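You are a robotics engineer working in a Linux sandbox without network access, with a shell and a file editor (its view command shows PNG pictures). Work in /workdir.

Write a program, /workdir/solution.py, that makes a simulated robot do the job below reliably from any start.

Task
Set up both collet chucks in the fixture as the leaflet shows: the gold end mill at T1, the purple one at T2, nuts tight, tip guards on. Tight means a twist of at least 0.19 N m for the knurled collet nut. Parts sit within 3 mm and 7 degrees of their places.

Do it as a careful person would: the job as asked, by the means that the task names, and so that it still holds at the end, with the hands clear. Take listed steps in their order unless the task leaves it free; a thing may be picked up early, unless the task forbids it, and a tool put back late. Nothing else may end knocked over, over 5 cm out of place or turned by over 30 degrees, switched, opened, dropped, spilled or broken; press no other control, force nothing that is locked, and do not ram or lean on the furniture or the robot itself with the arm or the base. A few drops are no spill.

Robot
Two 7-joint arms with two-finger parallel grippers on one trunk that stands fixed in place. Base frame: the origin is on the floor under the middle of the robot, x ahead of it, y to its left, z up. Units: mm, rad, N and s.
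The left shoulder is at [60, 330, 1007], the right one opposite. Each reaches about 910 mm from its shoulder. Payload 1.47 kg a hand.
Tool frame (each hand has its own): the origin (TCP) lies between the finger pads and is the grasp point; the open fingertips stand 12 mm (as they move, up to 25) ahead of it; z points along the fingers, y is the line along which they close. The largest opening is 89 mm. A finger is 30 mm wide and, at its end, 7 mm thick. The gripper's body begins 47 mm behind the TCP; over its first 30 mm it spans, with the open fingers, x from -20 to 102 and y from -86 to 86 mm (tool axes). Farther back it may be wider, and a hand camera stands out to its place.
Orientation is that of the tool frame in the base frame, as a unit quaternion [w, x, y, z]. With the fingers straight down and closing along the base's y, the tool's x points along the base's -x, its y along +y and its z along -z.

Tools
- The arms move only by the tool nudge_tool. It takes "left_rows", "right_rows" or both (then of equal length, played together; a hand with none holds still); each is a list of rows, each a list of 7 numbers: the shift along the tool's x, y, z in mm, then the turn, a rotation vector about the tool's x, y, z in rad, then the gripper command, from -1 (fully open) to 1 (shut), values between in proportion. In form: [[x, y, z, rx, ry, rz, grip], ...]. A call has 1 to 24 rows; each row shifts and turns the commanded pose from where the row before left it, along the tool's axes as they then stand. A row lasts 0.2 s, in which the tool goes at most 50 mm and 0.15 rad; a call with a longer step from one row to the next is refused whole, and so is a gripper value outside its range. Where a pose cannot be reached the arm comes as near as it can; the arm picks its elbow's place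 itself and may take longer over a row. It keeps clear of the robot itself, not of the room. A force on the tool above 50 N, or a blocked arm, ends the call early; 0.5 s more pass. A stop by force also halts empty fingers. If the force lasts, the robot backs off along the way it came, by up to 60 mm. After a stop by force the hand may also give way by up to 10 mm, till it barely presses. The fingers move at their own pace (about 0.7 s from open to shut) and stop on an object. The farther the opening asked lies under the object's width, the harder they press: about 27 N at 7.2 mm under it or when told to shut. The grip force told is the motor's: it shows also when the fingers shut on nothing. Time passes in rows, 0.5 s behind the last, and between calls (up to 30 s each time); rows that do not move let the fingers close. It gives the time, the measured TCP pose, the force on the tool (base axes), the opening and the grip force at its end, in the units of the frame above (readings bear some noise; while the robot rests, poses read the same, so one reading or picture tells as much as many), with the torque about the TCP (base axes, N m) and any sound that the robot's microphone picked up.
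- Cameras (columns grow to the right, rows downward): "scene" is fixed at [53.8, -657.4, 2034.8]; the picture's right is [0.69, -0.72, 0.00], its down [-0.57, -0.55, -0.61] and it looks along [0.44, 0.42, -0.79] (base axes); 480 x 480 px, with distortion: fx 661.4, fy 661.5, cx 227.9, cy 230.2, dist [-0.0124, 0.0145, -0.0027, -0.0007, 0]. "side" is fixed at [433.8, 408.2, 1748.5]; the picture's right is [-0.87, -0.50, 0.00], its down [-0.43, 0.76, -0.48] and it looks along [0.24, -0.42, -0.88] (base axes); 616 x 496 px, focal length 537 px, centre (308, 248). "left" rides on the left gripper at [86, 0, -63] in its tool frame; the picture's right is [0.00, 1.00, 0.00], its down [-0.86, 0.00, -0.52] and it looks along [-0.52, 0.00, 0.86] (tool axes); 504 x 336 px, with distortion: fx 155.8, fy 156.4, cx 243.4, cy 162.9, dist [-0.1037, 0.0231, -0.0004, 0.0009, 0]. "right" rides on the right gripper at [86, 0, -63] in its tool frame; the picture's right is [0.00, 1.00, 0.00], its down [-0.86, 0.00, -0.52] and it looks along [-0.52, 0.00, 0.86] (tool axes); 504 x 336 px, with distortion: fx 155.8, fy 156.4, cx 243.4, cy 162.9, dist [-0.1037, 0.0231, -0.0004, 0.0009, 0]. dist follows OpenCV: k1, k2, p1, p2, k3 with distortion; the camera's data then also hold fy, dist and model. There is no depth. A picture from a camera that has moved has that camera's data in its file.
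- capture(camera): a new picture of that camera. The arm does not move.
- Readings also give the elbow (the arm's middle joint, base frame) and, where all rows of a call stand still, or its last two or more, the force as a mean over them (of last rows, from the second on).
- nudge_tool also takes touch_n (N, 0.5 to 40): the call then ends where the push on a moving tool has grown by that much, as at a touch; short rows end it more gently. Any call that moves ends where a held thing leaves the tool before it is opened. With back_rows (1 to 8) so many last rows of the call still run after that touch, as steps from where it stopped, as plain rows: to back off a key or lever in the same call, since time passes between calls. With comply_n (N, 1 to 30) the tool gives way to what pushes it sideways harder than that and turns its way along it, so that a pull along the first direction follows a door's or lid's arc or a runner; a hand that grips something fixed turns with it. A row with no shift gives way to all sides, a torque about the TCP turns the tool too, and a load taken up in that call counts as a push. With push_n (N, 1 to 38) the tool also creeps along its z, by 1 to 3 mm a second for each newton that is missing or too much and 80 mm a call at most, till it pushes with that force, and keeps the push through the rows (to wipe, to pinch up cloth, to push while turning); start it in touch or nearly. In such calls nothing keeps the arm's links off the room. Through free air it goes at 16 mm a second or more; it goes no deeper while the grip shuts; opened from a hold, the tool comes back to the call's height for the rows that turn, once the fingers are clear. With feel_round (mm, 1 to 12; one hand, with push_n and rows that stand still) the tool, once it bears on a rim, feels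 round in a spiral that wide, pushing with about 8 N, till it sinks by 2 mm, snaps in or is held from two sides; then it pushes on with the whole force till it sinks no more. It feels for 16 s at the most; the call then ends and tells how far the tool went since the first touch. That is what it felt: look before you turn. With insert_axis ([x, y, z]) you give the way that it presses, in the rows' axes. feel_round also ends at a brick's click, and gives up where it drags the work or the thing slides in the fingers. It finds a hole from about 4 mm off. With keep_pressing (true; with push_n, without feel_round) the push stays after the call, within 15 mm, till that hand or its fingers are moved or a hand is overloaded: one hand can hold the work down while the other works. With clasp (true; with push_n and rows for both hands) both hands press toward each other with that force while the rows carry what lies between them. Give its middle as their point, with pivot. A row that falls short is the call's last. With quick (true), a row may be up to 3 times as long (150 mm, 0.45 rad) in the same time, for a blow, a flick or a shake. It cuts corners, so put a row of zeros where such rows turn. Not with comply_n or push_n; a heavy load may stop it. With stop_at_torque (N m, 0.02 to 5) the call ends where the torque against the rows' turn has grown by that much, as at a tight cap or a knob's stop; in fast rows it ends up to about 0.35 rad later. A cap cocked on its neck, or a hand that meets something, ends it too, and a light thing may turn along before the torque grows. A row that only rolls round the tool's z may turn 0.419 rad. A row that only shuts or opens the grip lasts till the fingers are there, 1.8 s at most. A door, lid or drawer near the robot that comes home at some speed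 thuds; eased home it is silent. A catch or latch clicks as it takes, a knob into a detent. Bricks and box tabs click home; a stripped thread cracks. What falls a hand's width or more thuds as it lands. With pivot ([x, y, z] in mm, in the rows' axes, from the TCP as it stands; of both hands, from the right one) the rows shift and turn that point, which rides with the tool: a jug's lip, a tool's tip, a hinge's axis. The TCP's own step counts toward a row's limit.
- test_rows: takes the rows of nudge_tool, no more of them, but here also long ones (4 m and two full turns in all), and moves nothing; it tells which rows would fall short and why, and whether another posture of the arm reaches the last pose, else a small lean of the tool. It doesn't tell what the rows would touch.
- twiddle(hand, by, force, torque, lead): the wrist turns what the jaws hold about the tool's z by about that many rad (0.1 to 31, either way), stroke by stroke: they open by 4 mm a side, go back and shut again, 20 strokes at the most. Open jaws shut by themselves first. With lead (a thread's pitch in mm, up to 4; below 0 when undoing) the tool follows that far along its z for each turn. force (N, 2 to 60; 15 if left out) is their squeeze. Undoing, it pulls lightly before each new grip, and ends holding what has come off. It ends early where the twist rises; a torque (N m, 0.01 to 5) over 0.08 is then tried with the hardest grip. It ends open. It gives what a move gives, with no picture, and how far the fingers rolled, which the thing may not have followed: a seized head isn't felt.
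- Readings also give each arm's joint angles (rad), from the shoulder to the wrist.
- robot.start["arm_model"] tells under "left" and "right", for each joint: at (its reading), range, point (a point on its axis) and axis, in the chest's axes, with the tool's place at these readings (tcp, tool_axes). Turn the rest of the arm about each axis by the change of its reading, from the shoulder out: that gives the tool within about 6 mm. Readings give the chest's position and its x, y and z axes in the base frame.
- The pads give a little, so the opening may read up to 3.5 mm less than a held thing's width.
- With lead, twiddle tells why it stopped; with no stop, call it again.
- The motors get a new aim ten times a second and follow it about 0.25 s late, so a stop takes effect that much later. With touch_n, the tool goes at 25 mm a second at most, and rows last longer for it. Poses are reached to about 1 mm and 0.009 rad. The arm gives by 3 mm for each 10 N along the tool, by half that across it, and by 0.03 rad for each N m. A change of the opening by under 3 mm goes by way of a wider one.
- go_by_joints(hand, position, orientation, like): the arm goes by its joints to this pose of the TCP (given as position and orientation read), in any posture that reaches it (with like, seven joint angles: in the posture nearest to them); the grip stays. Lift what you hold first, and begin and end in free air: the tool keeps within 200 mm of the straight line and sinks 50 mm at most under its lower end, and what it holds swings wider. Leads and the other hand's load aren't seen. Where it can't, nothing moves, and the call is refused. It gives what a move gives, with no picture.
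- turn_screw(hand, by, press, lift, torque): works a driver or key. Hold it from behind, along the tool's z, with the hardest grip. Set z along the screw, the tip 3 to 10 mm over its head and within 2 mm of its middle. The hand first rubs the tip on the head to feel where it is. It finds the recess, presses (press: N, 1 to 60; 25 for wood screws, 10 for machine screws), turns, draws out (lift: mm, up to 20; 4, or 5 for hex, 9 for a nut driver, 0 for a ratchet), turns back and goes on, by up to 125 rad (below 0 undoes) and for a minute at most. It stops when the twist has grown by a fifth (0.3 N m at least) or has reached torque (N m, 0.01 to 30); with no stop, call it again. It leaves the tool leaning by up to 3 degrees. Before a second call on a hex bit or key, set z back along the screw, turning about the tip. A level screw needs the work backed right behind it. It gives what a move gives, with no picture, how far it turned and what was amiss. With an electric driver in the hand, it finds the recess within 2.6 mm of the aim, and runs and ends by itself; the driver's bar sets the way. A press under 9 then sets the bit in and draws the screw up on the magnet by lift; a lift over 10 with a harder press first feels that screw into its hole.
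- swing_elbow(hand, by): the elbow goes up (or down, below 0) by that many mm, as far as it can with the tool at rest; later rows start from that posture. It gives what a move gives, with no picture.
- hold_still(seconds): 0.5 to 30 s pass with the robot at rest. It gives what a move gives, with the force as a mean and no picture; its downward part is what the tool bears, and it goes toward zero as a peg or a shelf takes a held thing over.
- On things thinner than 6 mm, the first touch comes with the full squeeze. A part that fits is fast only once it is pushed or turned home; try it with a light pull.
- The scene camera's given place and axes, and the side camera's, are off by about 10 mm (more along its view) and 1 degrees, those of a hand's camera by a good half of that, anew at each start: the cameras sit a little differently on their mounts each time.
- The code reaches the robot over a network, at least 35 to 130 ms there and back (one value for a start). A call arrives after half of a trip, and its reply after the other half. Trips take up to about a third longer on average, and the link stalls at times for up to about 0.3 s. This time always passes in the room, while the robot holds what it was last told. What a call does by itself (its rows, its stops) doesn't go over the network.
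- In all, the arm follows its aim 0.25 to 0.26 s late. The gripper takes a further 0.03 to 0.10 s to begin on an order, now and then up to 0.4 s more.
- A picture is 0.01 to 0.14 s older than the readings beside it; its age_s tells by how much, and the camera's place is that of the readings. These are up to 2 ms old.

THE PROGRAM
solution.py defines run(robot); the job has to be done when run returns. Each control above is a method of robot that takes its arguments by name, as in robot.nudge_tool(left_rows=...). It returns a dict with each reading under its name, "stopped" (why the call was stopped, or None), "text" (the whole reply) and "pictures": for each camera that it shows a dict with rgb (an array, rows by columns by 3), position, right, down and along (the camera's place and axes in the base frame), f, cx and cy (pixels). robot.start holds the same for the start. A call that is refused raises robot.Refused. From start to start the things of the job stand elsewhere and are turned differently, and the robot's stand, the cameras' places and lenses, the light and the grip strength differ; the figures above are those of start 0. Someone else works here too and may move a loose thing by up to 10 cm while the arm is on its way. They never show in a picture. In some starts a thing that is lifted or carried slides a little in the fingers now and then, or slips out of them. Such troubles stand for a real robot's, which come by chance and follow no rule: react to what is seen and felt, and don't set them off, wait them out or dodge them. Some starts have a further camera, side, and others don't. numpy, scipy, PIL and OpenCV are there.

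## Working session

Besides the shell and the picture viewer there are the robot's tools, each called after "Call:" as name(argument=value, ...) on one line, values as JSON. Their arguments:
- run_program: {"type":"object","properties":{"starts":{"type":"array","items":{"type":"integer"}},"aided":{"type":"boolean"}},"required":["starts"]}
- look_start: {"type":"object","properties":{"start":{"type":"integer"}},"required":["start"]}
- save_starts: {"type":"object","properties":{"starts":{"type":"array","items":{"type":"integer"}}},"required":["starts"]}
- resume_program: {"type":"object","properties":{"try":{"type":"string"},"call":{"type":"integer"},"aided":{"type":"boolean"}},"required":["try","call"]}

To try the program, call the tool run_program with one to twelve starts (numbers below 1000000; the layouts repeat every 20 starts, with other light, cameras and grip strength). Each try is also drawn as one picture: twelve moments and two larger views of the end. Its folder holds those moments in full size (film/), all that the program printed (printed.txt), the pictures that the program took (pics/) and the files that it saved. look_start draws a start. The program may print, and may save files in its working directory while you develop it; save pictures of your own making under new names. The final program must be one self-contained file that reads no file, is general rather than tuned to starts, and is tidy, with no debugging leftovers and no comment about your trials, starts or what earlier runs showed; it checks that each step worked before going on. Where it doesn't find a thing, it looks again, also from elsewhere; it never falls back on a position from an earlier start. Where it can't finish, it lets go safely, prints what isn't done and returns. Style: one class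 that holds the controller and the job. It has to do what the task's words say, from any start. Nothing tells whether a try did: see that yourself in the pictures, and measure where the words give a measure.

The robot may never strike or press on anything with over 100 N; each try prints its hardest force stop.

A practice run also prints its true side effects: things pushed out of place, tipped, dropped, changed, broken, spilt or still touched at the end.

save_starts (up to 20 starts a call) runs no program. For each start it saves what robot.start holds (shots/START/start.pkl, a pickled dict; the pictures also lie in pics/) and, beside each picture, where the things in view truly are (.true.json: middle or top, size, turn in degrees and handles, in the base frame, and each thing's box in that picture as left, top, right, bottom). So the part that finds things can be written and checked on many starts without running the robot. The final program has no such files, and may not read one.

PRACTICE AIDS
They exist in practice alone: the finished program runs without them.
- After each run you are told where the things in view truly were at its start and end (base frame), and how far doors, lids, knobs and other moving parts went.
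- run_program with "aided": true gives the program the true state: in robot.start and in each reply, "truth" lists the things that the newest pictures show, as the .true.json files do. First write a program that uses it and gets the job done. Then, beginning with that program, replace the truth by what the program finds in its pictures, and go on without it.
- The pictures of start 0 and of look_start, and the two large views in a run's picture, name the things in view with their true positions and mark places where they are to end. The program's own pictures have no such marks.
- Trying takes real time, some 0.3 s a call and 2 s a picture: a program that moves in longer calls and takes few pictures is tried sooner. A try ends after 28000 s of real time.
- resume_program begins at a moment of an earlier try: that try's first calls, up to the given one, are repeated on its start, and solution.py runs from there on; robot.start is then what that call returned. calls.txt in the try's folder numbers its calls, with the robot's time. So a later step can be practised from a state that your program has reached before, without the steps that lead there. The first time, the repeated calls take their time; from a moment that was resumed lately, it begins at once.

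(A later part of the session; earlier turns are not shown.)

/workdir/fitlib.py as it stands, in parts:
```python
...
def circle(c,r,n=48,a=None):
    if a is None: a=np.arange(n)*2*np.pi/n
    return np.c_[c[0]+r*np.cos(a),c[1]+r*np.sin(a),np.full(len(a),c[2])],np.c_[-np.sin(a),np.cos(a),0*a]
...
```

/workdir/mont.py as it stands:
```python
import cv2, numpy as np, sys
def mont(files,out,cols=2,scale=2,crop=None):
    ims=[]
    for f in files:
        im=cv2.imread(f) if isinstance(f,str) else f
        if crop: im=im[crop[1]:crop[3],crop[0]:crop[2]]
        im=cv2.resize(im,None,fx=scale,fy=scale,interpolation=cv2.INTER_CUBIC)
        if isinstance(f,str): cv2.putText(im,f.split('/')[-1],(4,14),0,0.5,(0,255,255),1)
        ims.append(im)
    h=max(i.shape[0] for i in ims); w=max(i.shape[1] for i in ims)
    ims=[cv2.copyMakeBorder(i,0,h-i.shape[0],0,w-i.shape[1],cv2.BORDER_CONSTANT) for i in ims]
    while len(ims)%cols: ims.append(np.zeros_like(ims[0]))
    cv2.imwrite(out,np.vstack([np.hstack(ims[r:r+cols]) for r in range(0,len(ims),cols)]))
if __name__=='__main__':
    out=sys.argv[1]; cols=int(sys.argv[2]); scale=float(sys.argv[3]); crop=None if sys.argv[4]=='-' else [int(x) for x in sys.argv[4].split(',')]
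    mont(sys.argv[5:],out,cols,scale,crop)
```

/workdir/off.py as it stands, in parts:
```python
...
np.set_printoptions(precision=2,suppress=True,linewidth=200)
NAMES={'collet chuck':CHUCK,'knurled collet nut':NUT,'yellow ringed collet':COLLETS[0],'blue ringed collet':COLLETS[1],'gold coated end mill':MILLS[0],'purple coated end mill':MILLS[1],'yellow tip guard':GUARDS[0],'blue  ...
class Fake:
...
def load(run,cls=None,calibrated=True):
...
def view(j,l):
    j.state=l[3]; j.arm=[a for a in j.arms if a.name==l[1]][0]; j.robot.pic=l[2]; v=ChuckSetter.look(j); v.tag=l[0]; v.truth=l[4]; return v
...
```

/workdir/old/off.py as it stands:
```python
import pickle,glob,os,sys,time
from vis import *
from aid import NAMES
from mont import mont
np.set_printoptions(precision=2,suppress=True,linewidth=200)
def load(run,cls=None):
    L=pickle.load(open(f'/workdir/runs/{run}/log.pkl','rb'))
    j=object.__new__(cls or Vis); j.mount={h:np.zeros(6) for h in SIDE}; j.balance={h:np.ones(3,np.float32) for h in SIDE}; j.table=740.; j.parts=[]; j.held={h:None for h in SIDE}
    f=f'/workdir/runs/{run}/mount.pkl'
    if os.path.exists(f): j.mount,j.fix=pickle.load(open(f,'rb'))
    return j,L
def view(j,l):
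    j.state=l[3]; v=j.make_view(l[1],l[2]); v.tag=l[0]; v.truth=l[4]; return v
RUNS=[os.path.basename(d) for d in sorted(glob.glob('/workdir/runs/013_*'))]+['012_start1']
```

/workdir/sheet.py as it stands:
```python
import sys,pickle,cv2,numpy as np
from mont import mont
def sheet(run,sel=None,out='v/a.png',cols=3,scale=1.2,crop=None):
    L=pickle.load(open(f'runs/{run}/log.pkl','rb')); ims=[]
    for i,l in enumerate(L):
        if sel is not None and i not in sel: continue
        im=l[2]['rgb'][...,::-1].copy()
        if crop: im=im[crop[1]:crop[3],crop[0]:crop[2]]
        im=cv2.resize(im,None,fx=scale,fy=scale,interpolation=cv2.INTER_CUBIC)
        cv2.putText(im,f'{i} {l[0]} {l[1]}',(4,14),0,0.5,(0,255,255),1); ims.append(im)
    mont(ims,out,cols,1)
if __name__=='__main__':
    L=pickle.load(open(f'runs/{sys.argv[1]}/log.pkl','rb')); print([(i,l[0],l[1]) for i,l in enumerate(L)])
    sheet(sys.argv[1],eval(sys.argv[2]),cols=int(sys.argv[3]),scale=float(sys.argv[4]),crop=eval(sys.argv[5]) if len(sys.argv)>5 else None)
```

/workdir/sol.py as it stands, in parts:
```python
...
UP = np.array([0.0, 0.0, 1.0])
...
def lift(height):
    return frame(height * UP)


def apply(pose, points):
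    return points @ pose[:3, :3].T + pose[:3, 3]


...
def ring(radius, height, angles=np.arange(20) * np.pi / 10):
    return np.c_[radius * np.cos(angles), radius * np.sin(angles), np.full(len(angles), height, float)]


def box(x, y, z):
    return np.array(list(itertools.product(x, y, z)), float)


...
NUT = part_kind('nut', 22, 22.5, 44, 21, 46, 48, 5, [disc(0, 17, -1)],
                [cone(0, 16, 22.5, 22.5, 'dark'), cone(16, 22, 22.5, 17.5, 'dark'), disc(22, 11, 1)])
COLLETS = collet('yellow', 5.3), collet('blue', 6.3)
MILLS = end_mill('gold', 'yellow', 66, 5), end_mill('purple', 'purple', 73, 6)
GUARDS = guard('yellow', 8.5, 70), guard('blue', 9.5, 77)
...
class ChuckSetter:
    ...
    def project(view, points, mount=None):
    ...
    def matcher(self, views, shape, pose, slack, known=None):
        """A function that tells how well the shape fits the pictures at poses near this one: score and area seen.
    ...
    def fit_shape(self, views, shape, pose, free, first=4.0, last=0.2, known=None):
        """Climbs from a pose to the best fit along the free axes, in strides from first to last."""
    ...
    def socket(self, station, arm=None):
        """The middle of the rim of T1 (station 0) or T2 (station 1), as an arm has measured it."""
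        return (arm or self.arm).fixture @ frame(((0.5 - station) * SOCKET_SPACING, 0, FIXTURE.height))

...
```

```bash
cd /workdir && sed -n 900,1014p sol.py; cat runs/021_start7/dev.txt | cut -c1-220 | head -120
```

```text
        self.fitted.append(part)

    def take_hold(self, kind, station, height):
        """Grips a fitted part that stands so far over its seat, at the start of a clockwise stroke."""
        point = apply(self.socket(station), UP * (kind.seat + height + kind.grip))
        grasp = tool_at(point, self.bearing(point) + 45, 28)
        self.travel(self.raised(grasp))
        self.set_opening(kind.width + 14)
        self.go(grasp, stride=10)
        self.close_on(kind)

    def stroke(self, station, stride, sink, torque):
        """Turns the gripped part clockwise by a quarter, unless it resists with that torque. Returns whether it did."""
        return bool(self.play(arc(self.arm.aim, self.socket(station)[:3, 3], -90, stride, sink), trust=0, stop_at_torque=torque))

    def go_back(self, kind, station, height):
        """Opens the fingers, swings them back for the next stroke and grips again."""
        point = apply(self.socket(station), UP * (kind.seat + height + kind.grip))
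        self.set_opening(kind.width + 14)
        azimuth = self.bearing(point) + 45
        swing = arc(self.arm.aim, point, wrap(azimuth - heading(self.arm.aim[:3, 0])), 7.5)
        self.go(*swing[:-1], tool_at(point, azimuth, 28), trust=0.4)
        self.close_on(kind)

    def twist(self, station):
        """The torque with which the gripped part resists being turned clockwise."""
        lever = (self.pose()[:3, 3] - self.socket(station)[:3, 3]) / 1000
        return self.reading('moment')[2] + np.cross(lever, self.reading('wrist_force'))[2]

    def height_of(self, kind, station):
        """How far over its seat a fitted part is seen."""
        seat = self.socket(station) @ lift(kind.seat)
        pose = self.inspect(kind, seat)
        if pose is None:
            raise Setback('the %s is not on its station' % kind.name)
        return pose[2, 3] - seat[2, 3]

    def key_in(self, station):
        """Turns a chuck under a light push until its slots drop over the socket's keys."""
        self.use_nearest(self.socket(station)[:3, 3])
        self.take_hold(CHUCK, station, 4)
        for _ in range(3):
            self.go(lift(-2.5) @ self.arm.aim, trust=0)
            if self.stroke(station, 2, 0, 0.35):
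                self.play(arc(self.arm.aim, self.socket(station)[:3, 3], 1.5, 1), trust=0)
                self.touch(lift(-10) @ self.arm.aim, 12)
                break
            self.go_back(CHUCK, station, 4)
        self.set_opening(CHUCK.width + 16)
        self.withdraw()
        if self.height_of(CHUCK, station) > 2.5:
            raise Setback('the chuck did not drop onto its keys')

    def tighten(self, station):
        """Runs a nut down stroke by stroke, then turns it on in small steps until the twist shows it tight."""
        self.use_nearest(self.socket(station)[:3, 3])
        self.take_hold(NUT, station, 0)
        for quarter in range(1, 4 * NUT_TURNS + 7):
            if self.stroke(station, 4, NUT_PITCH / 4, 0.2):
                break
            self.go_back(NUT, station, -NUT_PITCH * min(quarter / 4, NUT_TURNS))
        self.go_back(NUT, station, -NUT_PITCH * NUT_TURNS)
        twist = 0.0
        for _ in range(20):
            self.play(arc(self.arm.aim, self.socket(station)[:3, 3], -4, 2), trust=0)
            twist = max(twist, self.twist(station))
            if twist > NUT_TWIST:
                break
        self.set_opening(NUT.width + 14)
        self.withdraw()
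        if twist < LEAST_TWIST or self.height_of(NUT, station) > 2.5 - NUT_PITCH * NUT_TURNS:
            raise Setback('the nut did not get tight')

    # ----------------------------------------------------------------- the job

    @staticmethod
    def report(text):
        print(text)

    def persist(self, step, *arguments):
        """Tries a step until it works, looking over the bench again after each setback. Returns whether it did."""
        for turn in (0, 25, -25, 0, 40, -40, 0):
            try:
                step(*arguments)
                return True
            except (Setback, self.robot.Refused) as setback:
                self.report(setback)
                self.let_go()
                self.survey(turn)
        return False

    def run(self):
        steps = [step for station in (1, 0) for step in (('chuck', self.fit, CHUCK, station), ('chuck keyed', self.key_in, station))]
        steps += [(kinds[station].name, self.fit, kinds[station], station) for kinds in (COLLETS, MILLS) for station in (0, 1)]
        steps += [step for station in (1, 0) for step in (('nut', self.fit, NUT, station), ('nut tight', self.tighten, station))]
        steps += [(GUARDS[station].name, self.fit, GUARDS[station], station) for station in (0, 1)]
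        undone = list(steps)
        try:
            self.get_bearings()
            self.survey()
            given_up = set()
            for step in steps:
                if step[-1] not in given_up and self.persist(*step[1:]):
                    undone.remove(step)
                else:
                    given_up.add(step[-1])
            self.park()
        except (Setback, self.robot.Refused) as setback:
            self.report(setback)
        if undone:
            print('Not done: ' + ', '.join('T%d %s' % (station + 1, name) for name, *_, station in undone))


def run(robot):
    ChuckSetter(robot).run()
rims right 0.87 [722.4 -54.6 734. ] 90.0 [3.5 4.2 1.4] [0.8 2.2 3. ]
  touch over end [ 0.3  0.6 14.5] stopped in row 5 (right hand): F [ 0.1 -0.1  0.2] gap 0.1 call 22
rims right 0.87 [722.4 -54.6 739.5] 90.0 [ 3.5  4.3 -4.1] [0.8 2.4 2.8]
rims left 0.84 [723.4 -55.  740.1] 90.0 [ 2.5  1.6 -0.8] [-0.6 -0.5  2.3]
  touch over end [0.1 0.2 8.6] stopped in row 12 (left hand): F [ 0.2  0.4 -0.5] gap 0.0 call 40
rims left 0.84 [723.4 -55.  739.6] 90.0 [ 2.5  1.6 -0.4] [-0.6 -0.5  2.3]
stock #16 leafl 2/-0 chuck 1/-1 end m 2/-1 c 1.6 q0.65 c 1.0 q0.65 pem 2.4 q0.44 gem 1.4 q0.51 n 1.0 q0.63 n 1.3 q0.60 btg 0.5 q0.65 ytg 0.5 q0.72 bc 1.5 q0.38 yc 1.3 q0.34
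STEP fit c 1 t 71.2 call 52
  plan [715.8 187.7 806.5] left cost 4.4 az -2->-34 tilt 32->32 call 55
  refine #16 q0.51 a962 err [ 0.6 -1.1 -0.5] tilt 0 yaw 32
  refine #17 q0.47 a1058 err [ 0.8 -1.1 -0.5] tilt 0 yaw 32
  refine #18 q0.47 a2400 err [ 0.8 -1.1 -0.5] tilt 0 yaw 32
  touch over end [-1.2 -0.1 15. ] stopped in row 15 (left hand): F [ 0.   0.3 -2. ] gap 34.5 call 67
  release foot [ 723.1 -115.6  764.7] gap 34.5
  inspect #21 c q0.26 a10971 off [10.  -2.2 45. ] seat err [ 1.4 -0.  -7.4] tilt 0 yaw 1
STEP key_in  1 t 108.6 call 74
  stroke -90 dz -1.1 None twist 0.08 F [-2.4 -1.9  4. ] call 83
  stroke -9 dz -4.9 stopped in row 6 (right hand): the torque grew by the amount twist 0.06 F [2.5 0.6 0.9] call 88
  touch over end [0.7 0.  9.7] None F [-6.4  0.   8.1] gap 34.4 call 90
  inspect #23 c q0.29 a7037 off [-1.5  7.5 35.2] seat err [-0.5  0.4 -0.5] tilt 0 yaw -90
STEP fit c 0 t 152.6 call 97
  plan [687.8 273.4 806.5] left cost 0.0 az -5->-26 tilt 24->24 call 100
  refine #23 q0.48 a976 err [ 1.  -0.6 -0.5] tilt 0 yaw -10
  refine #24 q0.46 a1067 err [ 1.  -0.8 -0.5] tilt 0 yaw -10
  refine #25 q0.45 a2431 err [ 1.  -0.8 -0.5] tilt 0 yaw -10
  touch over end [ 0.9 -1.  15. ] stopped in row 15 (left hand): F [ 0.1 -0.2 -2. ] gap 34.3 call 112
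  release foot [724.7   3.4 764.7] gap 34.3
  inspect #28 c q0.37 a9942 off [  3.  -10.2  41.8] seat err [ 0.4  1.  -7.4] tilt 0 yaw -33
STEP key_in  0 t 188.2 call 119
  stroke -57 dz -6.9 stopped in row 7 (left hand): the torque grew by the amount  twist 0.04 F [-0.5  0.1  0.9] call 126
  touch over end [ 0.3 -0.3  9.9] stopped in row 4 (left hand):  F [ 0.9 -0.4 -0.2] gap 34.5 call 128
  inspect #30 c q0.37 a9959 off [  2.8 -10.   42. ] seat err [ 0.4 -1.  -0.4] tilt 0 yaw -90
STEP fit yc 0 t 212.6 call 135
  examine #32 upright q0.34 err [-1.2 -1.1 -0.5] tilt 0 yaw 55
  plan [ 605.8 -205.1  757.5] right cost 0.1 az 13->27 tilt 24->24 call 142
  refine #32 q0.48 a512 err [-1.2 -0.1 -0.5] tilt 0 yaw 55
  refine #33 q0.47 a641 err [-0.9 -0.6 -0.5] tilt 0 yaw 55
  refine #34 q0.50 a1130 err [-1.2 -0.3 -0.5] tilt 0 yaw 55
  touch over end [-0.6 -0.3 16. ] stopped in row 19 (right hand) F [-0.1 -0.8  0. ] gap 24.7 call 153
  release foot [722.1   5.4 857.6] gap 24.7
  inspect #37 yc q0.66 a1638 off [0.2 0.  0. ] seat err [-0.6  0.4 -0.5] tilt 0 yaw 74
STEP fit bc 1 t 245.7 call 160
  examine #39 upright q0.35 err [-1.6 -0.2 -0.5] tilt 0 yaw 98
  plan [ 656.4 -338.2  757.5] right cost 0.0 az -1->18 tilt 24->24 call 165
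  refine #39 q0.56 a509 err [-1.1 -0.2 -0.5] tilt 0 yaw 98
  refine #40 q0.53 a628 err [-1.1 -0.2 -0.5] tilt 0 yaw 98
  refine #41 q0.49 a1126 err [-1.1 -0.2 -0.5] tilt 0 yaw 98
  touch over end [ 0.7  0.7 17.2] stopped in row 18 (right hand) F [-1.1 -0.8  0.2] gap 24.7 call 176
  release foot [ 722.9 -113.9  858.7] gap 24.7
  inspect #44 bc q0.65 a1724 off [ 0.5 -0.2  0. ] seat err [-1.5  0.4 -0.5] tilt 0 yaw 122
STEP fit gem 0 t 276.0 call 183
  plan [ 766.8 -344.4  778.5] right cost 0.4 az -21->27 tilt 24->24 call 184
  refine #44 q0.53 a104 err [-0.2  0.1 -0.5] tilt 0 yaw 67
  refine #45 q0.56 a134 err [-0.2  0.6 -0.5] tilt 0 yaw 67
  refine #46 q0.61 a261 err [-0.4  0.4 -0.5] tilt 0 yaw 67
  touch over end [-1.4 -0.1  8. ] None F [-2.3 -1.   6.1] gap 10.1 call 196
  release foot [721.2   4.8 849.6] gap 10.1
  inspect #49 gem q0.87 a603 off [-1.2 -0.5 -1. ] seat err [ 0.4  0.4 -0.5] tilt 0 yaw 115
STEP fit pem 1 t 304.4 call 203
  plan [ 744.1 -394.6  782. ] right cost 0.0 az -5->18 tilt 24->24 call 204
  refine #49 q0.64 a131 err [-1.1  0.7  0. ] tilt 0 yaw 107
  refine #50 q0.62 a179 err [-0.6  0.2  0. ] tilt 0 yaw 107
  refine #51 q0.58 a339 err [-0.6 -0.1  0. ] tilt 0 yaw 107
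  touch over end [0.6 0.4 8. ] None F [-1.9 -0.3  7.1] gap 11.8 call 216
  release foot [ 724.  -114.3  849.6] gap 11.8
  inspect #54 pem q0.75 a796 off [1.  0.5 1. ] seat err [-1.5  0.4  0. ] tilt 0 yaw 130
STEP fit n 1 t 335.1 call 223
  examine #56 upright q0.76 err [-1.  -0.6 -0.4] tilt 0 yaw 103
  plan [539.   41.4 750.6] right cost 1.0 az 38->18 tilt 24->24 call 232
  refine #56 q0.77 a1356 err [-2.  -1.3 -0.4] tilt 0 yaw 103
  refine #57 q0.74 a1821 err [-2.2 -1.8 -0.4] tilt 0 yaw 103
  refine #58 q0.77 a2800 err [-2.2 -1.6 -0.4] tilt 0 yaw 103
  touch over end [-0.6 -0.7  7.6] stopped in row 5 (right hand): F [0.5 0.5 0.7] gap 45.0 call 244
  release foot [ 722.  -115.3  869.2] gap 45.0
  inspect #61 n q0.70 a5185 off [ 0.8  0.5 -1. ] seat err [-1.5  0.4 -0.5] tilt 0 yaw 84
STEP tighten  1 t 378.5 call 251
  stroke -75 dz -0.2 stopped in row 20 (right hand): the torque grew by the amoun twist -0.06 F [-0.5  1.3  0.2] call 300
 tw0.20 tw0.12 tw-0.01 tw0.34
  inspect #63 n q0.70 a4785 off [ 0.  -0.5 -6. ] seat err [-0.5  0.4  4.5] tilt 0 yaw 92
STEP fit n 0 t 532.9 call 314
  examine #65 upright q0.76 err [-0.2 -0.1 -0.4] tilt 0 yaw 108
  plan [579.8 277.9 750.6] left cost 0.0 az -6->-26 tilt 24->24 call 321
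  refine #65 q0.71 a1378 err [ 0.3 -0.6 -0.4] tilt 0 yaw 108
  refine #66 q0.71 a1914 err [ 0.5 -0.3 -0.4] tilt 0 yaw 108
  refine #67 q0.80 a3017 err [ 0.3 -0.8 -0.4] tilt 0 yaw 108
  touch over end [ 2.2 -1.1  7.6] stopped in row 5 (left hand):  F [-1.5  0.4 -0.3] gap 43.6 call 333
  release foot [725.7   4.  869.3] gap 43.6
  inspect #70 n q0.71 a5533 off [ 1. -1.  0.] seat err [-0.6 -0.  -0.4] tilt 0 yaw 80
STEP tighten  0 t 572.3 call 340
  stroke -89 dz -0.1 stopped in row 23 (left hand): the torque grew by the amount twist 0.05 F [ 1.5  1.2 -0.8] call 389
 tw0.26 tw0.26 tw0.37
  inspect #72 n q0.68 a4950 off [ 0. -1. -6.] seat err [ 0.4 -0.   4.6] tilt 0 yaw 83
STEP fit ytg 0 t 726.9 call 402
  examine #74 upright q0.75 err [-0.9 -0.   0. ] tilt 0 yaw 95
  plan [ 605.1 -312.   752. ] right cost 0.3 az 2->27 tilt 24->24 call 409
  refine #74 q0.86 a251 err [-1.4  0.5  0. ] tilt 0 yaw 95
  refine #75 q0.83 a358 err [-0.9  0.5  0. ] tilt 0 yaw 95
  refine #76 q0.74 a607 err [-0.9  0.5  0. ] tilt 0 yaw 95
  touch over end [ 0.4 -1.9  8. ] None F [0.3 0.  7.2] gap 16.9 call 420
  release foot [723.    3.7 893.6] gap 16.9
  inspect #79 ytg q0.97 a1322 off [-0.5 -1.5 -0.8] seat err [-0.6  1.4  0. ] tilt 0 yaw 120
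STEP fit btg 1 t 761.7 call 427
  examine #81 upright q0.85 err [-1.4  1.3  0. ] tilt 0 yaw 112
  plan [ 567.6 -374.7  752. ] right cost 0.0 az -5->18 tilt 24->24 call 432
  refine #81 q0.78 a314 err [-1.4  0.   0. ] tilt 0 yaw 112
  refine #82 q0.81 a431 err [-1.2  0.   0. ] tilt 0 yaw 112
  refine #83 q0.72 a726 err [-1.2 -0.2  0. ] tilt 0 yaw 112
  touch over end [ 1.  -0.6  8. ] None F [-1.8 -0.2  8. ] gap 18.8 call 443
  release foot [ 723.8 -114.9  900.6] gap 18.8
  inspect #86 btg q0.93 a1649 off [ 0.   0.  -1.5] seat err [-1.5  0.4  0. ] tilt 0 yaw 134
END t 798.0 calls 452 pics 86 cpu 10
```

```bash
cd /workdir && python sheet.py 021_start7 "[19,20,21,22,26,27,28,29]" 4 3 "(160,60,330,230)" | cut -c1-100
```

```text
[(0, 'run get_bearings ', 'left'), (1, 'run get_bearings ', 'right'), (2, 'run get_bearings calibrat
```

View /workdir/v/a.png

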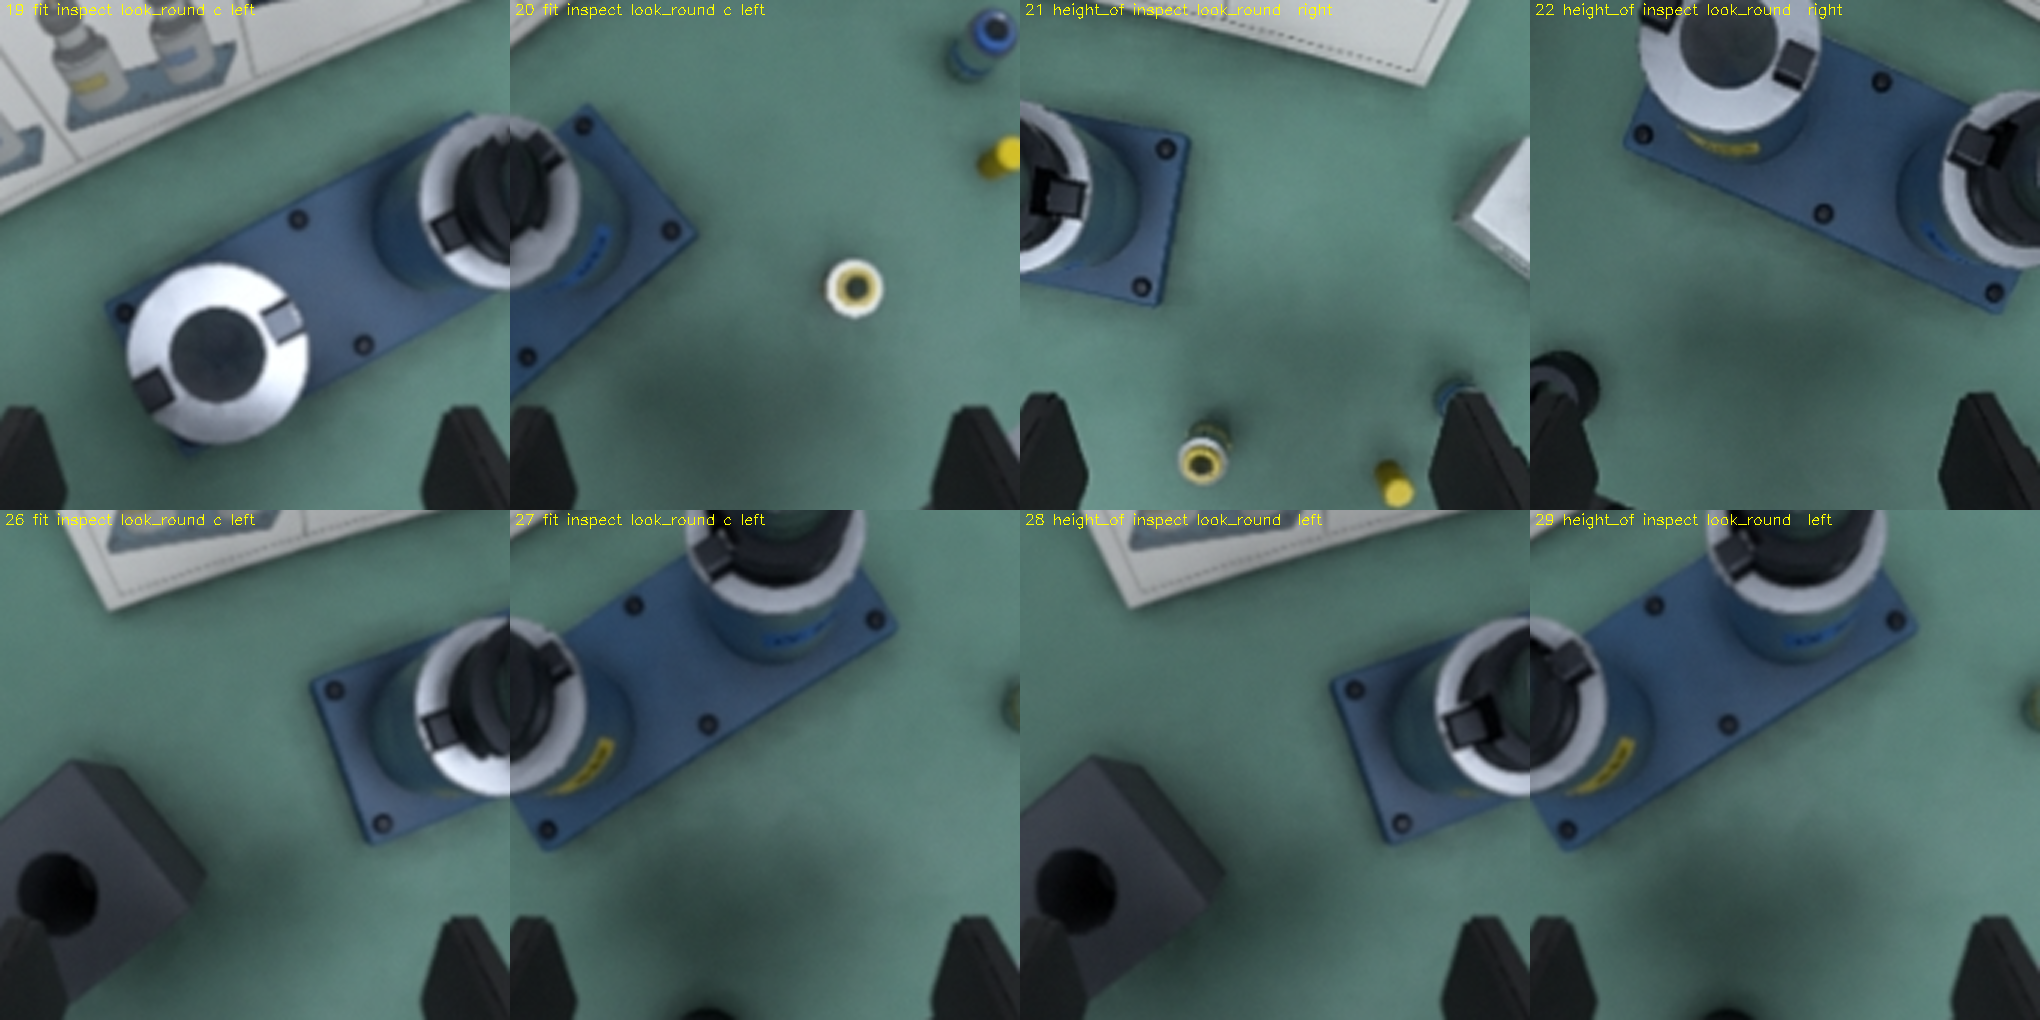

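```bash
cd /workdir && cat > t1.py <<'E'
from off import *
ims=[]
for run in ('021_start7','021_start10','021_start9'):
    j,L=load(run)
    idx=[i for i,l in enumerate(L) if 'inspect' in l[0]][:8]
    for k,i in enumerate(idx[:4] if run!='021_start7' else idx):
        v=view(j,L[i]); st=1 if k<4 else 0
        t=min([t for t in L[i][4] if t['name']=='collet chuck'],key=lambda t:np.linalg.norm(t['centre']-j.socket(st)[:3,3]))
        h=t['centre'][2]-817
        pose=j.socket(st)@lift(-66+h)
        c=j.project(v,apply(pose,UP[None]*95))[0].astype(int)
        z=4.5;R=55
        im=cv2.resize(np.clip(v.rgb,0,255).astype(np.uint8)[c[1]-R:c[1]+R,c[0]-R:c[0]+R,::-1],None,fx=z,fy=z,interpolation=cv2.INTER_CUBIC)
        for r,hh in((17,118),(13,118),(25,84),(25,68)):
            for p in j.project(v,apply(pose,ring(r,hh))): cv2.circle(im,tuple(((p-c+R+.5)*z).astype(int)),1,(0,0,255),-1)
        cv2.putText(im,f'{run} {i} h{h:.1f}',(4,14),0,.5,(0,255,255),1); ims.append(im)
mont(ims,'v/a.png',4,1)
E
OMP_NUM_THREADS=1 python t1.py
```

```text
(no output)
```

View /workdir/v/a.png

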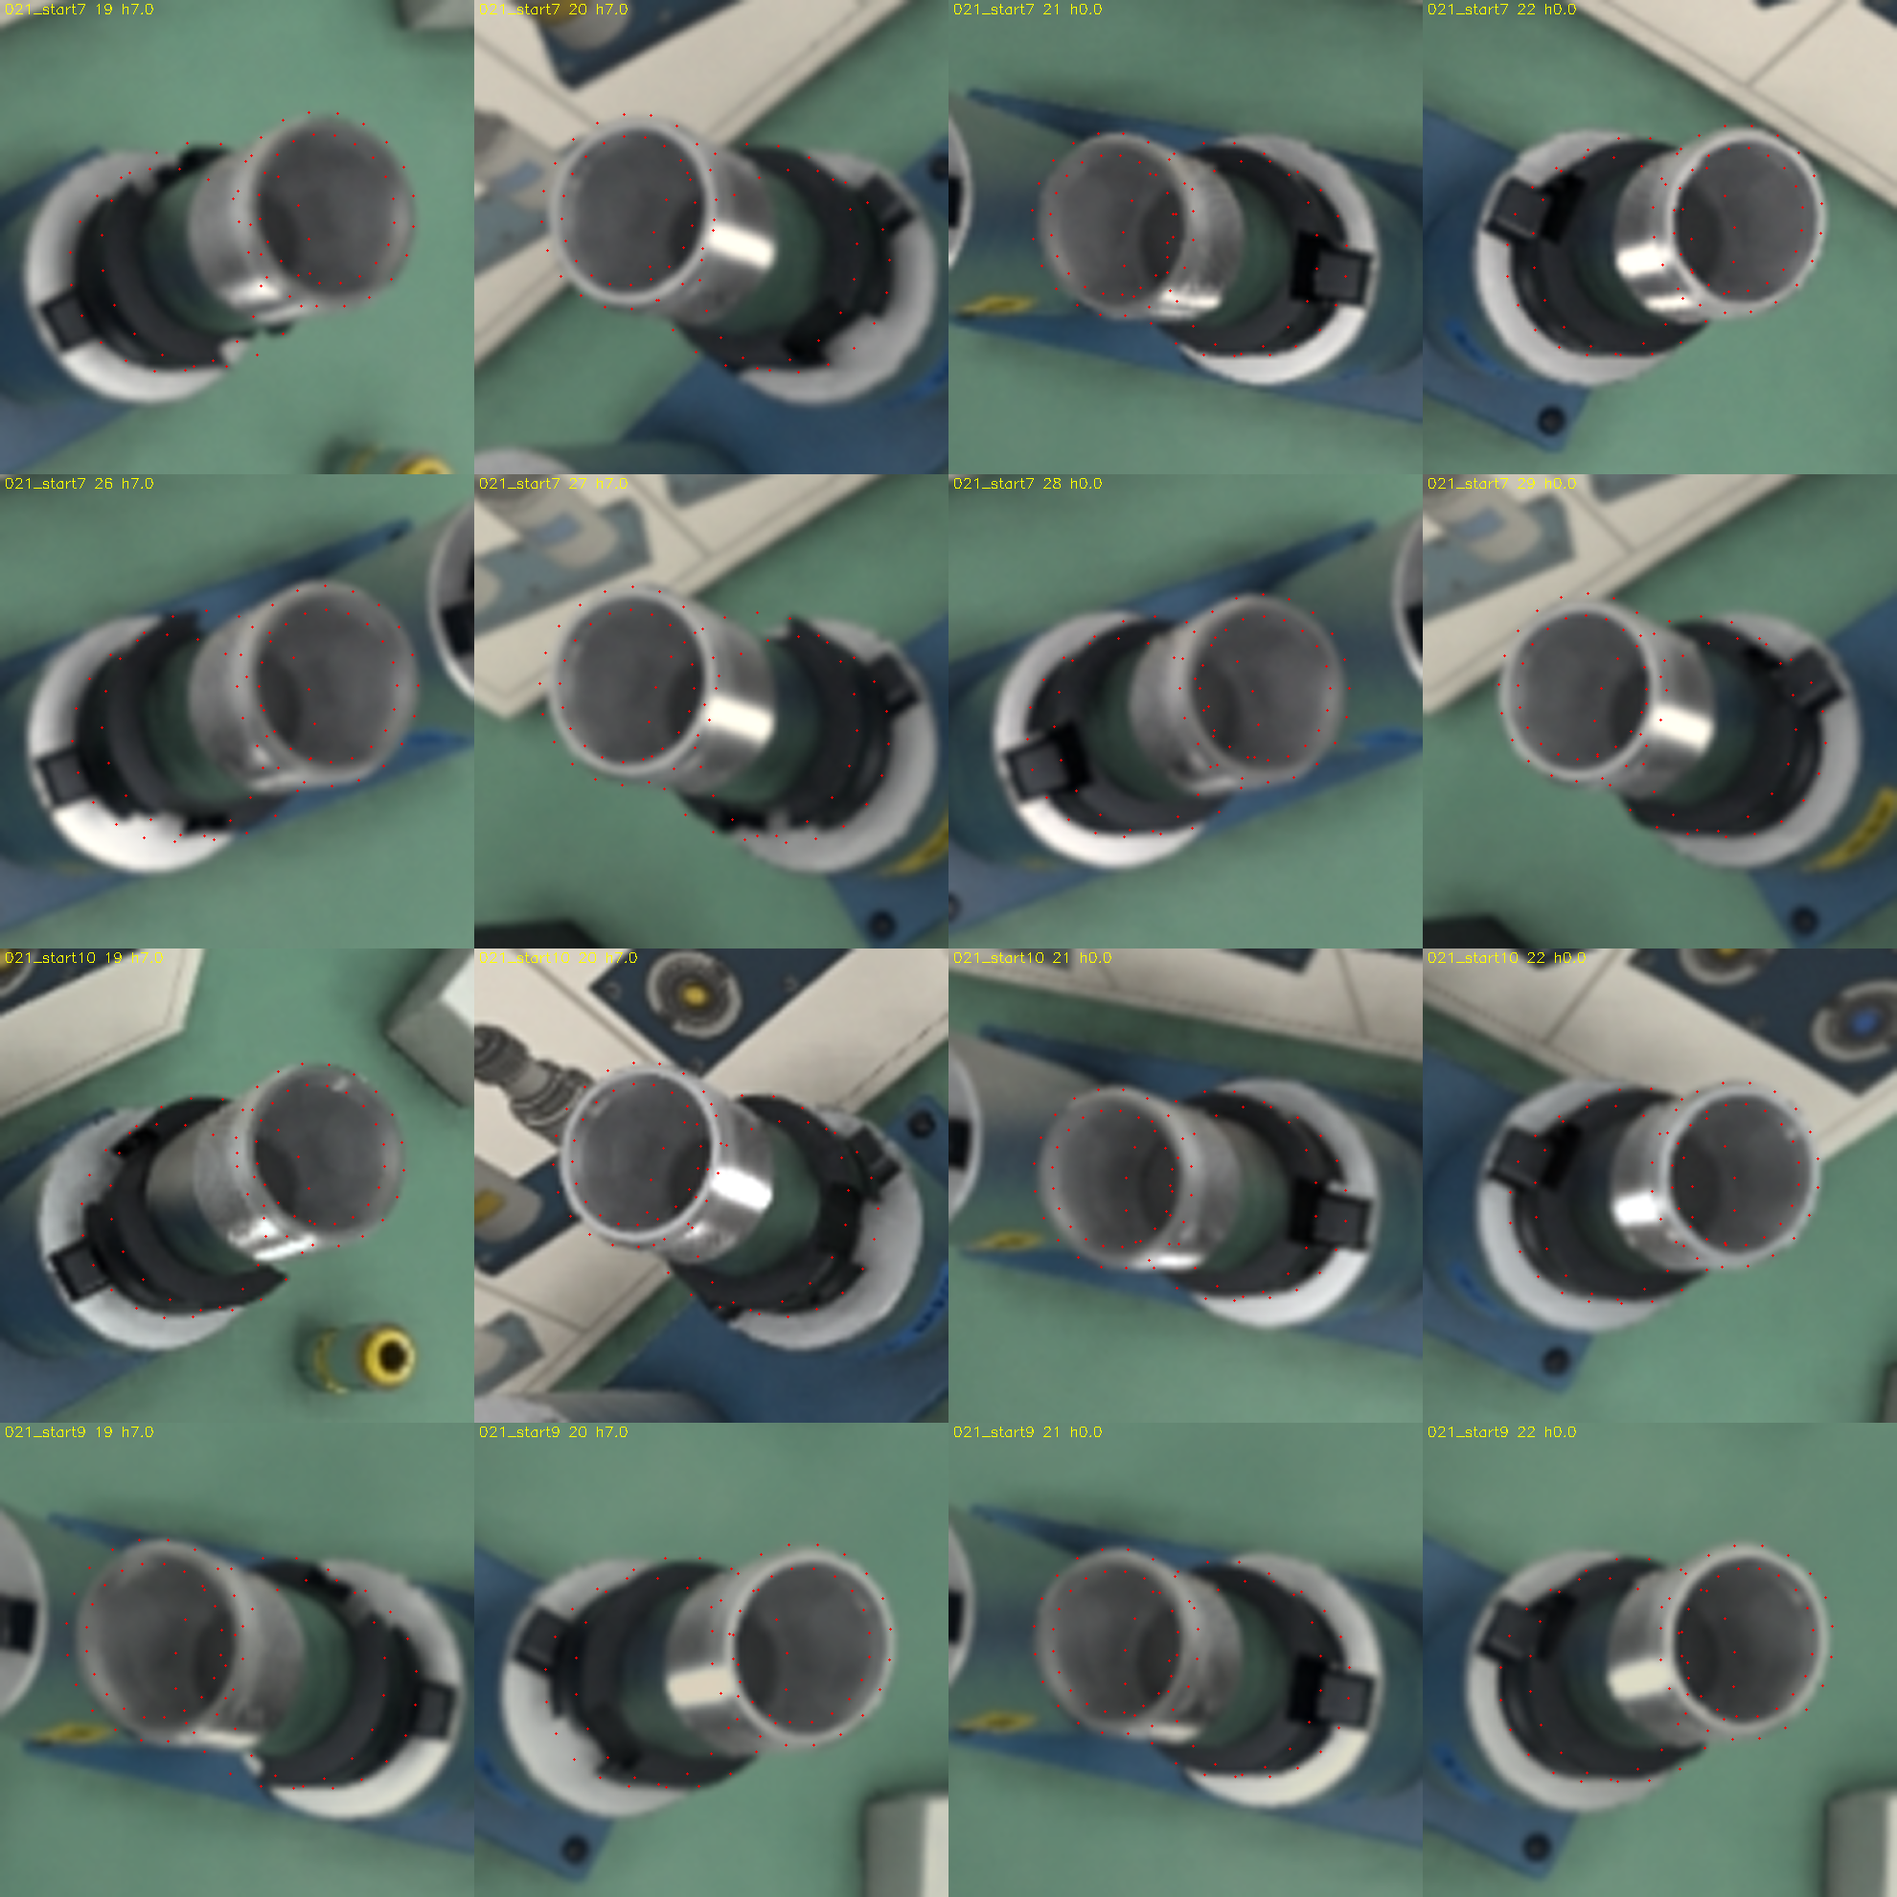

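```bash
cd /workdir && cat > t1.py <<'E'
from off import *
def mouth(j,views,seat,ro=15.1,ri=12.7):
    shifts=box(np.arange(-3,3.1,1),np.arange(-3,3.1,1),np.arange(-4,16.1,.5))
    contrast=0
    for v in views:
        g=v.rgb.mean(2)
        rim,bore=[cv2.remap(g,j.project(v,(apply(seat,ring(r,118))+shifts[:,None]).reshape(-1,3)).astype(np.float32).reshape(len(shifts),-1,2),None,cv2.INTER_LINEAR) for r in(ro,ri)]
        contrast=contrast+np.clip(np.log((rim+10)/(bore+10)),-.15,.15).mean(1)/.15/len(views)
    k=contrast.argmax(); return shifts[k],contrast[k]
for run in ('021_start7','021_start10','021_start9'):
    j,L=load(run)
    idx=[i for i,l in enumerate(L) if 'inspect' in l[0]]
    for k in range(0,len(idx),2):
        i=idx[k]
        V=[view(j,L[i]),view(j,L[i+1])]
        cam=np.mean([v.camera[:3,3] for v in V],0)
        st=int(abs(cam[1]-j.socket(1)[1,3])<abs(cam[1]-j.socket(0)[1,3]))
        ts=[t for t in L[i][4] if t['name']=='collet chuck' and np.linalg.norm(t['centre']-j.socket(st)[:3,3])<30]
        if k<10: print(run,i,L[i][0],st,[t['centre'][2]-817 for t in ts],*mouth(j,V,j.socket(st)@lift(-66)),'| other',*mouth(j,V,j.socket(1-st)@lift(-66)))
    idx=[i for i,l in enumerate(L) if 'calibrate' in l[0]]
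    for i in idx[:9:2]:
        V=[view(j,L[i]),view(j,L[i+1])]
        print('  empty',[ '%.2f'%mouth(j,V,j.socket(st)@lift(-66))[1] for st in (0,1)])
E
OMP_NUM_THREADS=1 python t1.py
```

```text
021_start7 19 fit inspect look_round c 1 [7.0] [0.  0.  6.5] 0.964481 | other [-3.  1. 14.] 0.37922543
021_start7 21 height_of inspect look_round  1 [0.0] [ 0. -2. -1.] 0.96687174 | other [ 3.   3.  13.5] 0.14107503
021_start7 26 fit inspect look_round c 0 [7.0] [0. 0. 6.] 0.97170275 | other [ 0. -2. -2.] 0.70000005
021_start7 28 height_of inspect look_round  0 [0.0] [ 1.   1.  -0.5] 0.95139515 | other [-1.  -1.  -0.5] 0.70000005
021_start7 35 fit inspect look_round yc 0 [0.0] [ 0.  0. -3.] 0.58854526 | other [ 0.  0. -1.] 0.8275651
  empty ['0.23', '0.39']
  empty ['0.34', '0.19']
  empty ['0.31', '0.19']
  empty ['0.25', '0.13']
  empty ['0.25', '0.13']
021_start10 19 fit inspect look_round c 1 [7.0] [0.  0.  6.5] 0.9761547 | other [ 3.  -3.  10.5] 0.31129047
021_start10 21 height_of inspect look_round  1 [0.0] [ 0.  -1.  -1.5] 0.99797887 | other [ 2.  3. 16.] 0.24503781
021_start10 26 fit inspect look_round c 0 [7.0] [0. 2. 5.] 0.96049905 | other [ 0. -1. -1.] 0.7491727
021_start10 28 height_of inspect look_round  0 [0.0] [ 0.  1. -2.] 0.9820549 | other [ 0. -1. -1.] 0.7991289
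021_start10 35 fit inspect look_round yc 0 [0.0] [ 1.  1. -4.] 0.59235096 | other [ 1.  1. -1.] 0.7912878Traceback (most recent call last):
  File "/workdir/t1.py", line 15, in <module>
    V=[view(j,L[i]),view(j,L[i+1])]
                           ~^^^^^
IndexError: list index out of range
```

```bash
cd /workdir && cat > t1.py <<'E'
from off import *
for run in ('021_start7','021_start10','021_start9'):
    j,L=load(run)
    idx=[i for i,l in enumerate(L) if 'inspect' in l[0]]
    for k in range(0,len(idx),2):
        i=idx[k]
        V=[view(j,L[i]),view(j,L[i+1])]
        cam=np.mean([v.camera[:3,3] for v in V],0)
        st=int(abs(cam[1]-j.socket(1)[1,3])<abs(cam[1]-j.socket(0)[1,3]))
        here=[NAMES[t['name']] for t in L[i][4] if t['name'] in NAMES and np.hypot(*(t['centre']-j.socket(st)[:3,3])[:2])<20]
        o=[]
        for kind in (COLLETS[st],MILLS[st],NUT,GUARDS[st]):
            pose=j.socket(st)@lift(kind.seat)
            f=max((j.fit_shape(V,kind.crown,lift(h)@pose,(X,Y,Z),2) for h in np.linspace(0,kind.entry/2,3)),key=lambda s:s.score)
            m=j.matcher(V,kind.crown,pose,5)(pose)
            o.append('%s%s q%.2f (%.2f) %s'%('*' if any(kind is h for h in here) else ' ',kind.name[-4:],f.quality,m[0]/m[1],(f.pose-pose)[:3,3].round().astype(int)))
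        print(run[4:],i,st,' | '.join(o))
E
OMP_NUM_THREADS=1 python t1.py
```

```text
start7 19 1  llet q0.30 (0.27) [-1  2 -4] |  mill q0.07 (-0.16) [-12 -11  36] |  nut q0.28 (-0.17) [ -1   0 -24] |  uard q0.00 (-0.97) [-34   6 -32]
start7 21 1  llet q0.27 (0.21) [-7 10  2] |  mill q0.06 (-0.17) [11 16 40] |  nut q0.24 (-0.08) [ -7   9 -13] |  uard q0.00 (-0.92) [-26 -20 -24]
start7 26 0  llet q0.18 (0.19) [ 2 -8 25] |  mill q0.00 (-0.96) [ -6   4 -34] |  nut q0.34 (-0.01) [ -1  -2 -22] |  uard q0.00 (-0.96) [-10   6 -58]
start7 28 0  llet q0.18 (0.13) [  2 -10  24] |  mill q0.00 (-0.96) [38 38 14] |  nut q0.39 (-0.01) [ -1   0 -26] |  uard q0.00 (-0.97) [-24  18 -16]
start7 35 0 *llet q0.66 (0.66) [0 0 0] |  mill q0.37 (-0.77) [ -5  -2 -25] |  nut q0.54 (-0.14) [ 0 44 10] |  uard q0.32 (-0.81) [  0   1 -32]
start7 42 1 *llet q0.65 (0.64) [0 0 0] |  mill q0.00 (-0.25) [ 32  10 -59] |  nut q0.42 (-0.10) [-3 61 -6] |  uard q0.00 (-0.90) [-18 -30 -30]
start7 47 0 *llet q0.63 (0.60) [-2  0  0] | *mill q0.87 (0.73) [-1  0 -1] |  nut q0.47 (-0.22) [ -3   1 -53] |  uard q0.56 (0.01) [ -2   0 -14]
start7 52 1 *llet q0.58 (0.59) [0 0 1] | *mill q0.75 (0.75) [1 0 1] |  nut q0.36 (0.02) [ -1   2 -26] |  uard q0.48 (-0.80) [-24 -19   8]
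start7 59 1 *llet q0.58 (0.49) [ 0  0 10] | *mill q1.02 (1.00) [1 0 0] | *nut q0.70 (0.69) [ 1  0 -1] |  uard q0.00 (-0.87) [-24 -22 -16]
start7 61 1 *llet q0.61 (0.61) [0 0 2] | *mill q0.95 (0.95) [0 0 0] | *nut q0.70 (0.51) [ 0  0 -6] |  uard q0.24 (-0.91) [ -1   1 -43]
start7 68 0 *llet q0.65 (0.47) [0 0 9] | *mill q0.92 (0.87) [ 0 -2  0] | *nut q0.71 (0.70) [ 1 -1  0] |  uard q0.40 (0.12) [ 0 -1 -6]
start7 70 0 *llet q0.70 (0.64) [ 0 -1  3] | *mill q0.89 (0.81) [ 0 -2  0] | *nut q0.68 (0.50) [ 0 -1 -6] |  uard q0.50 (0.06) [  0  -1 -10]
start7 77 0 *llet q0.60 (0.61) [ 0 -1  3] | *mill q0.99 (1.00) [-2 -2  7] | *nut q0.60 (0.37) [ 0 -1 -9] | *uard q0.97 (0.89) [ 0 -2 -1]
start7 84 1 *llet q0.62 (0.63) [0 0 2] | *mill q0.00 (-0.30) [ 29 -38   6] | *nut q0.56 (0.44) [ 0  0 -6] | *uard q0.93 (0.91) [ 0  0 -2]
start10 19 1  llet q0.28 (0.28) [ 0 18 12] |  mill q0.02 (-0.16) [ 40  20 -10] |  nut q0.36 (-0.10) [ -1   1 -26] |  uard q0.00 (-0.98) [-24  20 -28]
start10 21 1  llet q0.28 (0.22) [ 6 13 21] |  mill q0.00 (-0.25) [-16 -22 -13] |  nut q0.29 (0.00) [ -6  10 -13] |  uard q0.38 (-0.98) [-22 -20 -20]
start10 26 0  llet q0.25 (0.20) [ -4   3 -10] |  mill q0.00 (-0.99) [-18  16   2] |  nut q0.20 (0.02) [-7 -8 -4] |  uard q0.00 (-0.96) [ 20   2 -71]
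start10 28 0  llet q0.26 (0.17) [-4  2 -8] |  mill q-0.90 (-0.96) [ 16  16 -47] |  nut q0.25 (0.02) [ -8 -10  -8] |  uard q0.00 (-0.94) [  4   4 -70]
start10 35 0 *llet q0.64 (0.65) [0 0 0] |  mill q0.40 (-0.81) [ -5  -2 -25] |  nut q0.30 (-0.12) [ -3   3 -30] |  uard q0.31 (-0.82) [  0   0 -32]
start10 42 1 *llet q0.65 (0.64) [ 0 -1  0] |  mill q0.00 (-0.27) [-22  10 -24] |  nut q0.27 (-0.04) [ -2   4 -18] |  uard q0.61 (-0.94) [-22 -22  -8]
start10 47 0 *llet q0.63 (0.63) [0 0 0] | *mill q0.87 (0.82) [ 1  0 -1] |  nut q0.40 (-0.15) [ -2   5 -48] |  uard q0.58 (0.06) [  0   0 -15]
start10 52 1 *llet q0.57 (0.57) [0 0 1] | *mill q0.88 (0.87) [1 0 0] |  nut q0.36 (0.02) [ -1   2 -29] |  uard q0.54 (-0.89) [-27  17 -39]
start10 59 1 *llet q0.54 (0.49) [ 0  0 11] | *mill q1.06 (0.95) [2 1 0] | *nut q0.71 (0.69) [1 0 0] |  uard q0.00 (-0.89) [-32  16 -26]
start10 61 1 *llet q0.55 (0.59) [  0 -11  16] | *mill q0.97 (0.92) [ 2 -1  2] | *nut q0.67 (0.59) [ 0 -2 -2] |  uard q0.46 (-0.85) [  2 -29 -17]
start10 67 0 *llet q0.66 (0.65) [-2 -3  6] | *mill q0.78 (0.71) [-5 -6  9] |  nut q0.24 (0.05) [ -6 -12   4] |  uard q0.45 (0.00) [-3 -4 -5]
start10 74 0 *llet q0.66 (0.58) [0 2 6] | *mill q0.92 (0.93) [0 0 0] | *nut q0.72 (0.67) [ 1  2 -2] |  uard q0.48 (0.10) [  1   2 -10]
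start10 76 1 *llet q0.63 (0.62) [-5  5 10] | *mill q1.01 (1.00) [-6  6  8] | *nut q0.64 (0.55) [-6  8  6] |  uard q0.00 (-0.91) [ 10 -10   8]
start10 83 1 *llet q0.63 (0.60) [-2  5  7] | *mill q0.78 (0.77) [2 0 0] | *nut q0.66 (0.47) [-2  5 -2] |  uard q0.30 (-0.98) [-12  22 -26]Traceback (most recent call last):
  File "/workdir/t1.py", line 7, in <module>
    V=[view(j,L[i]),view(j,L[i+1])]
                           ~^^^^^
IndexError: list index out of range
```

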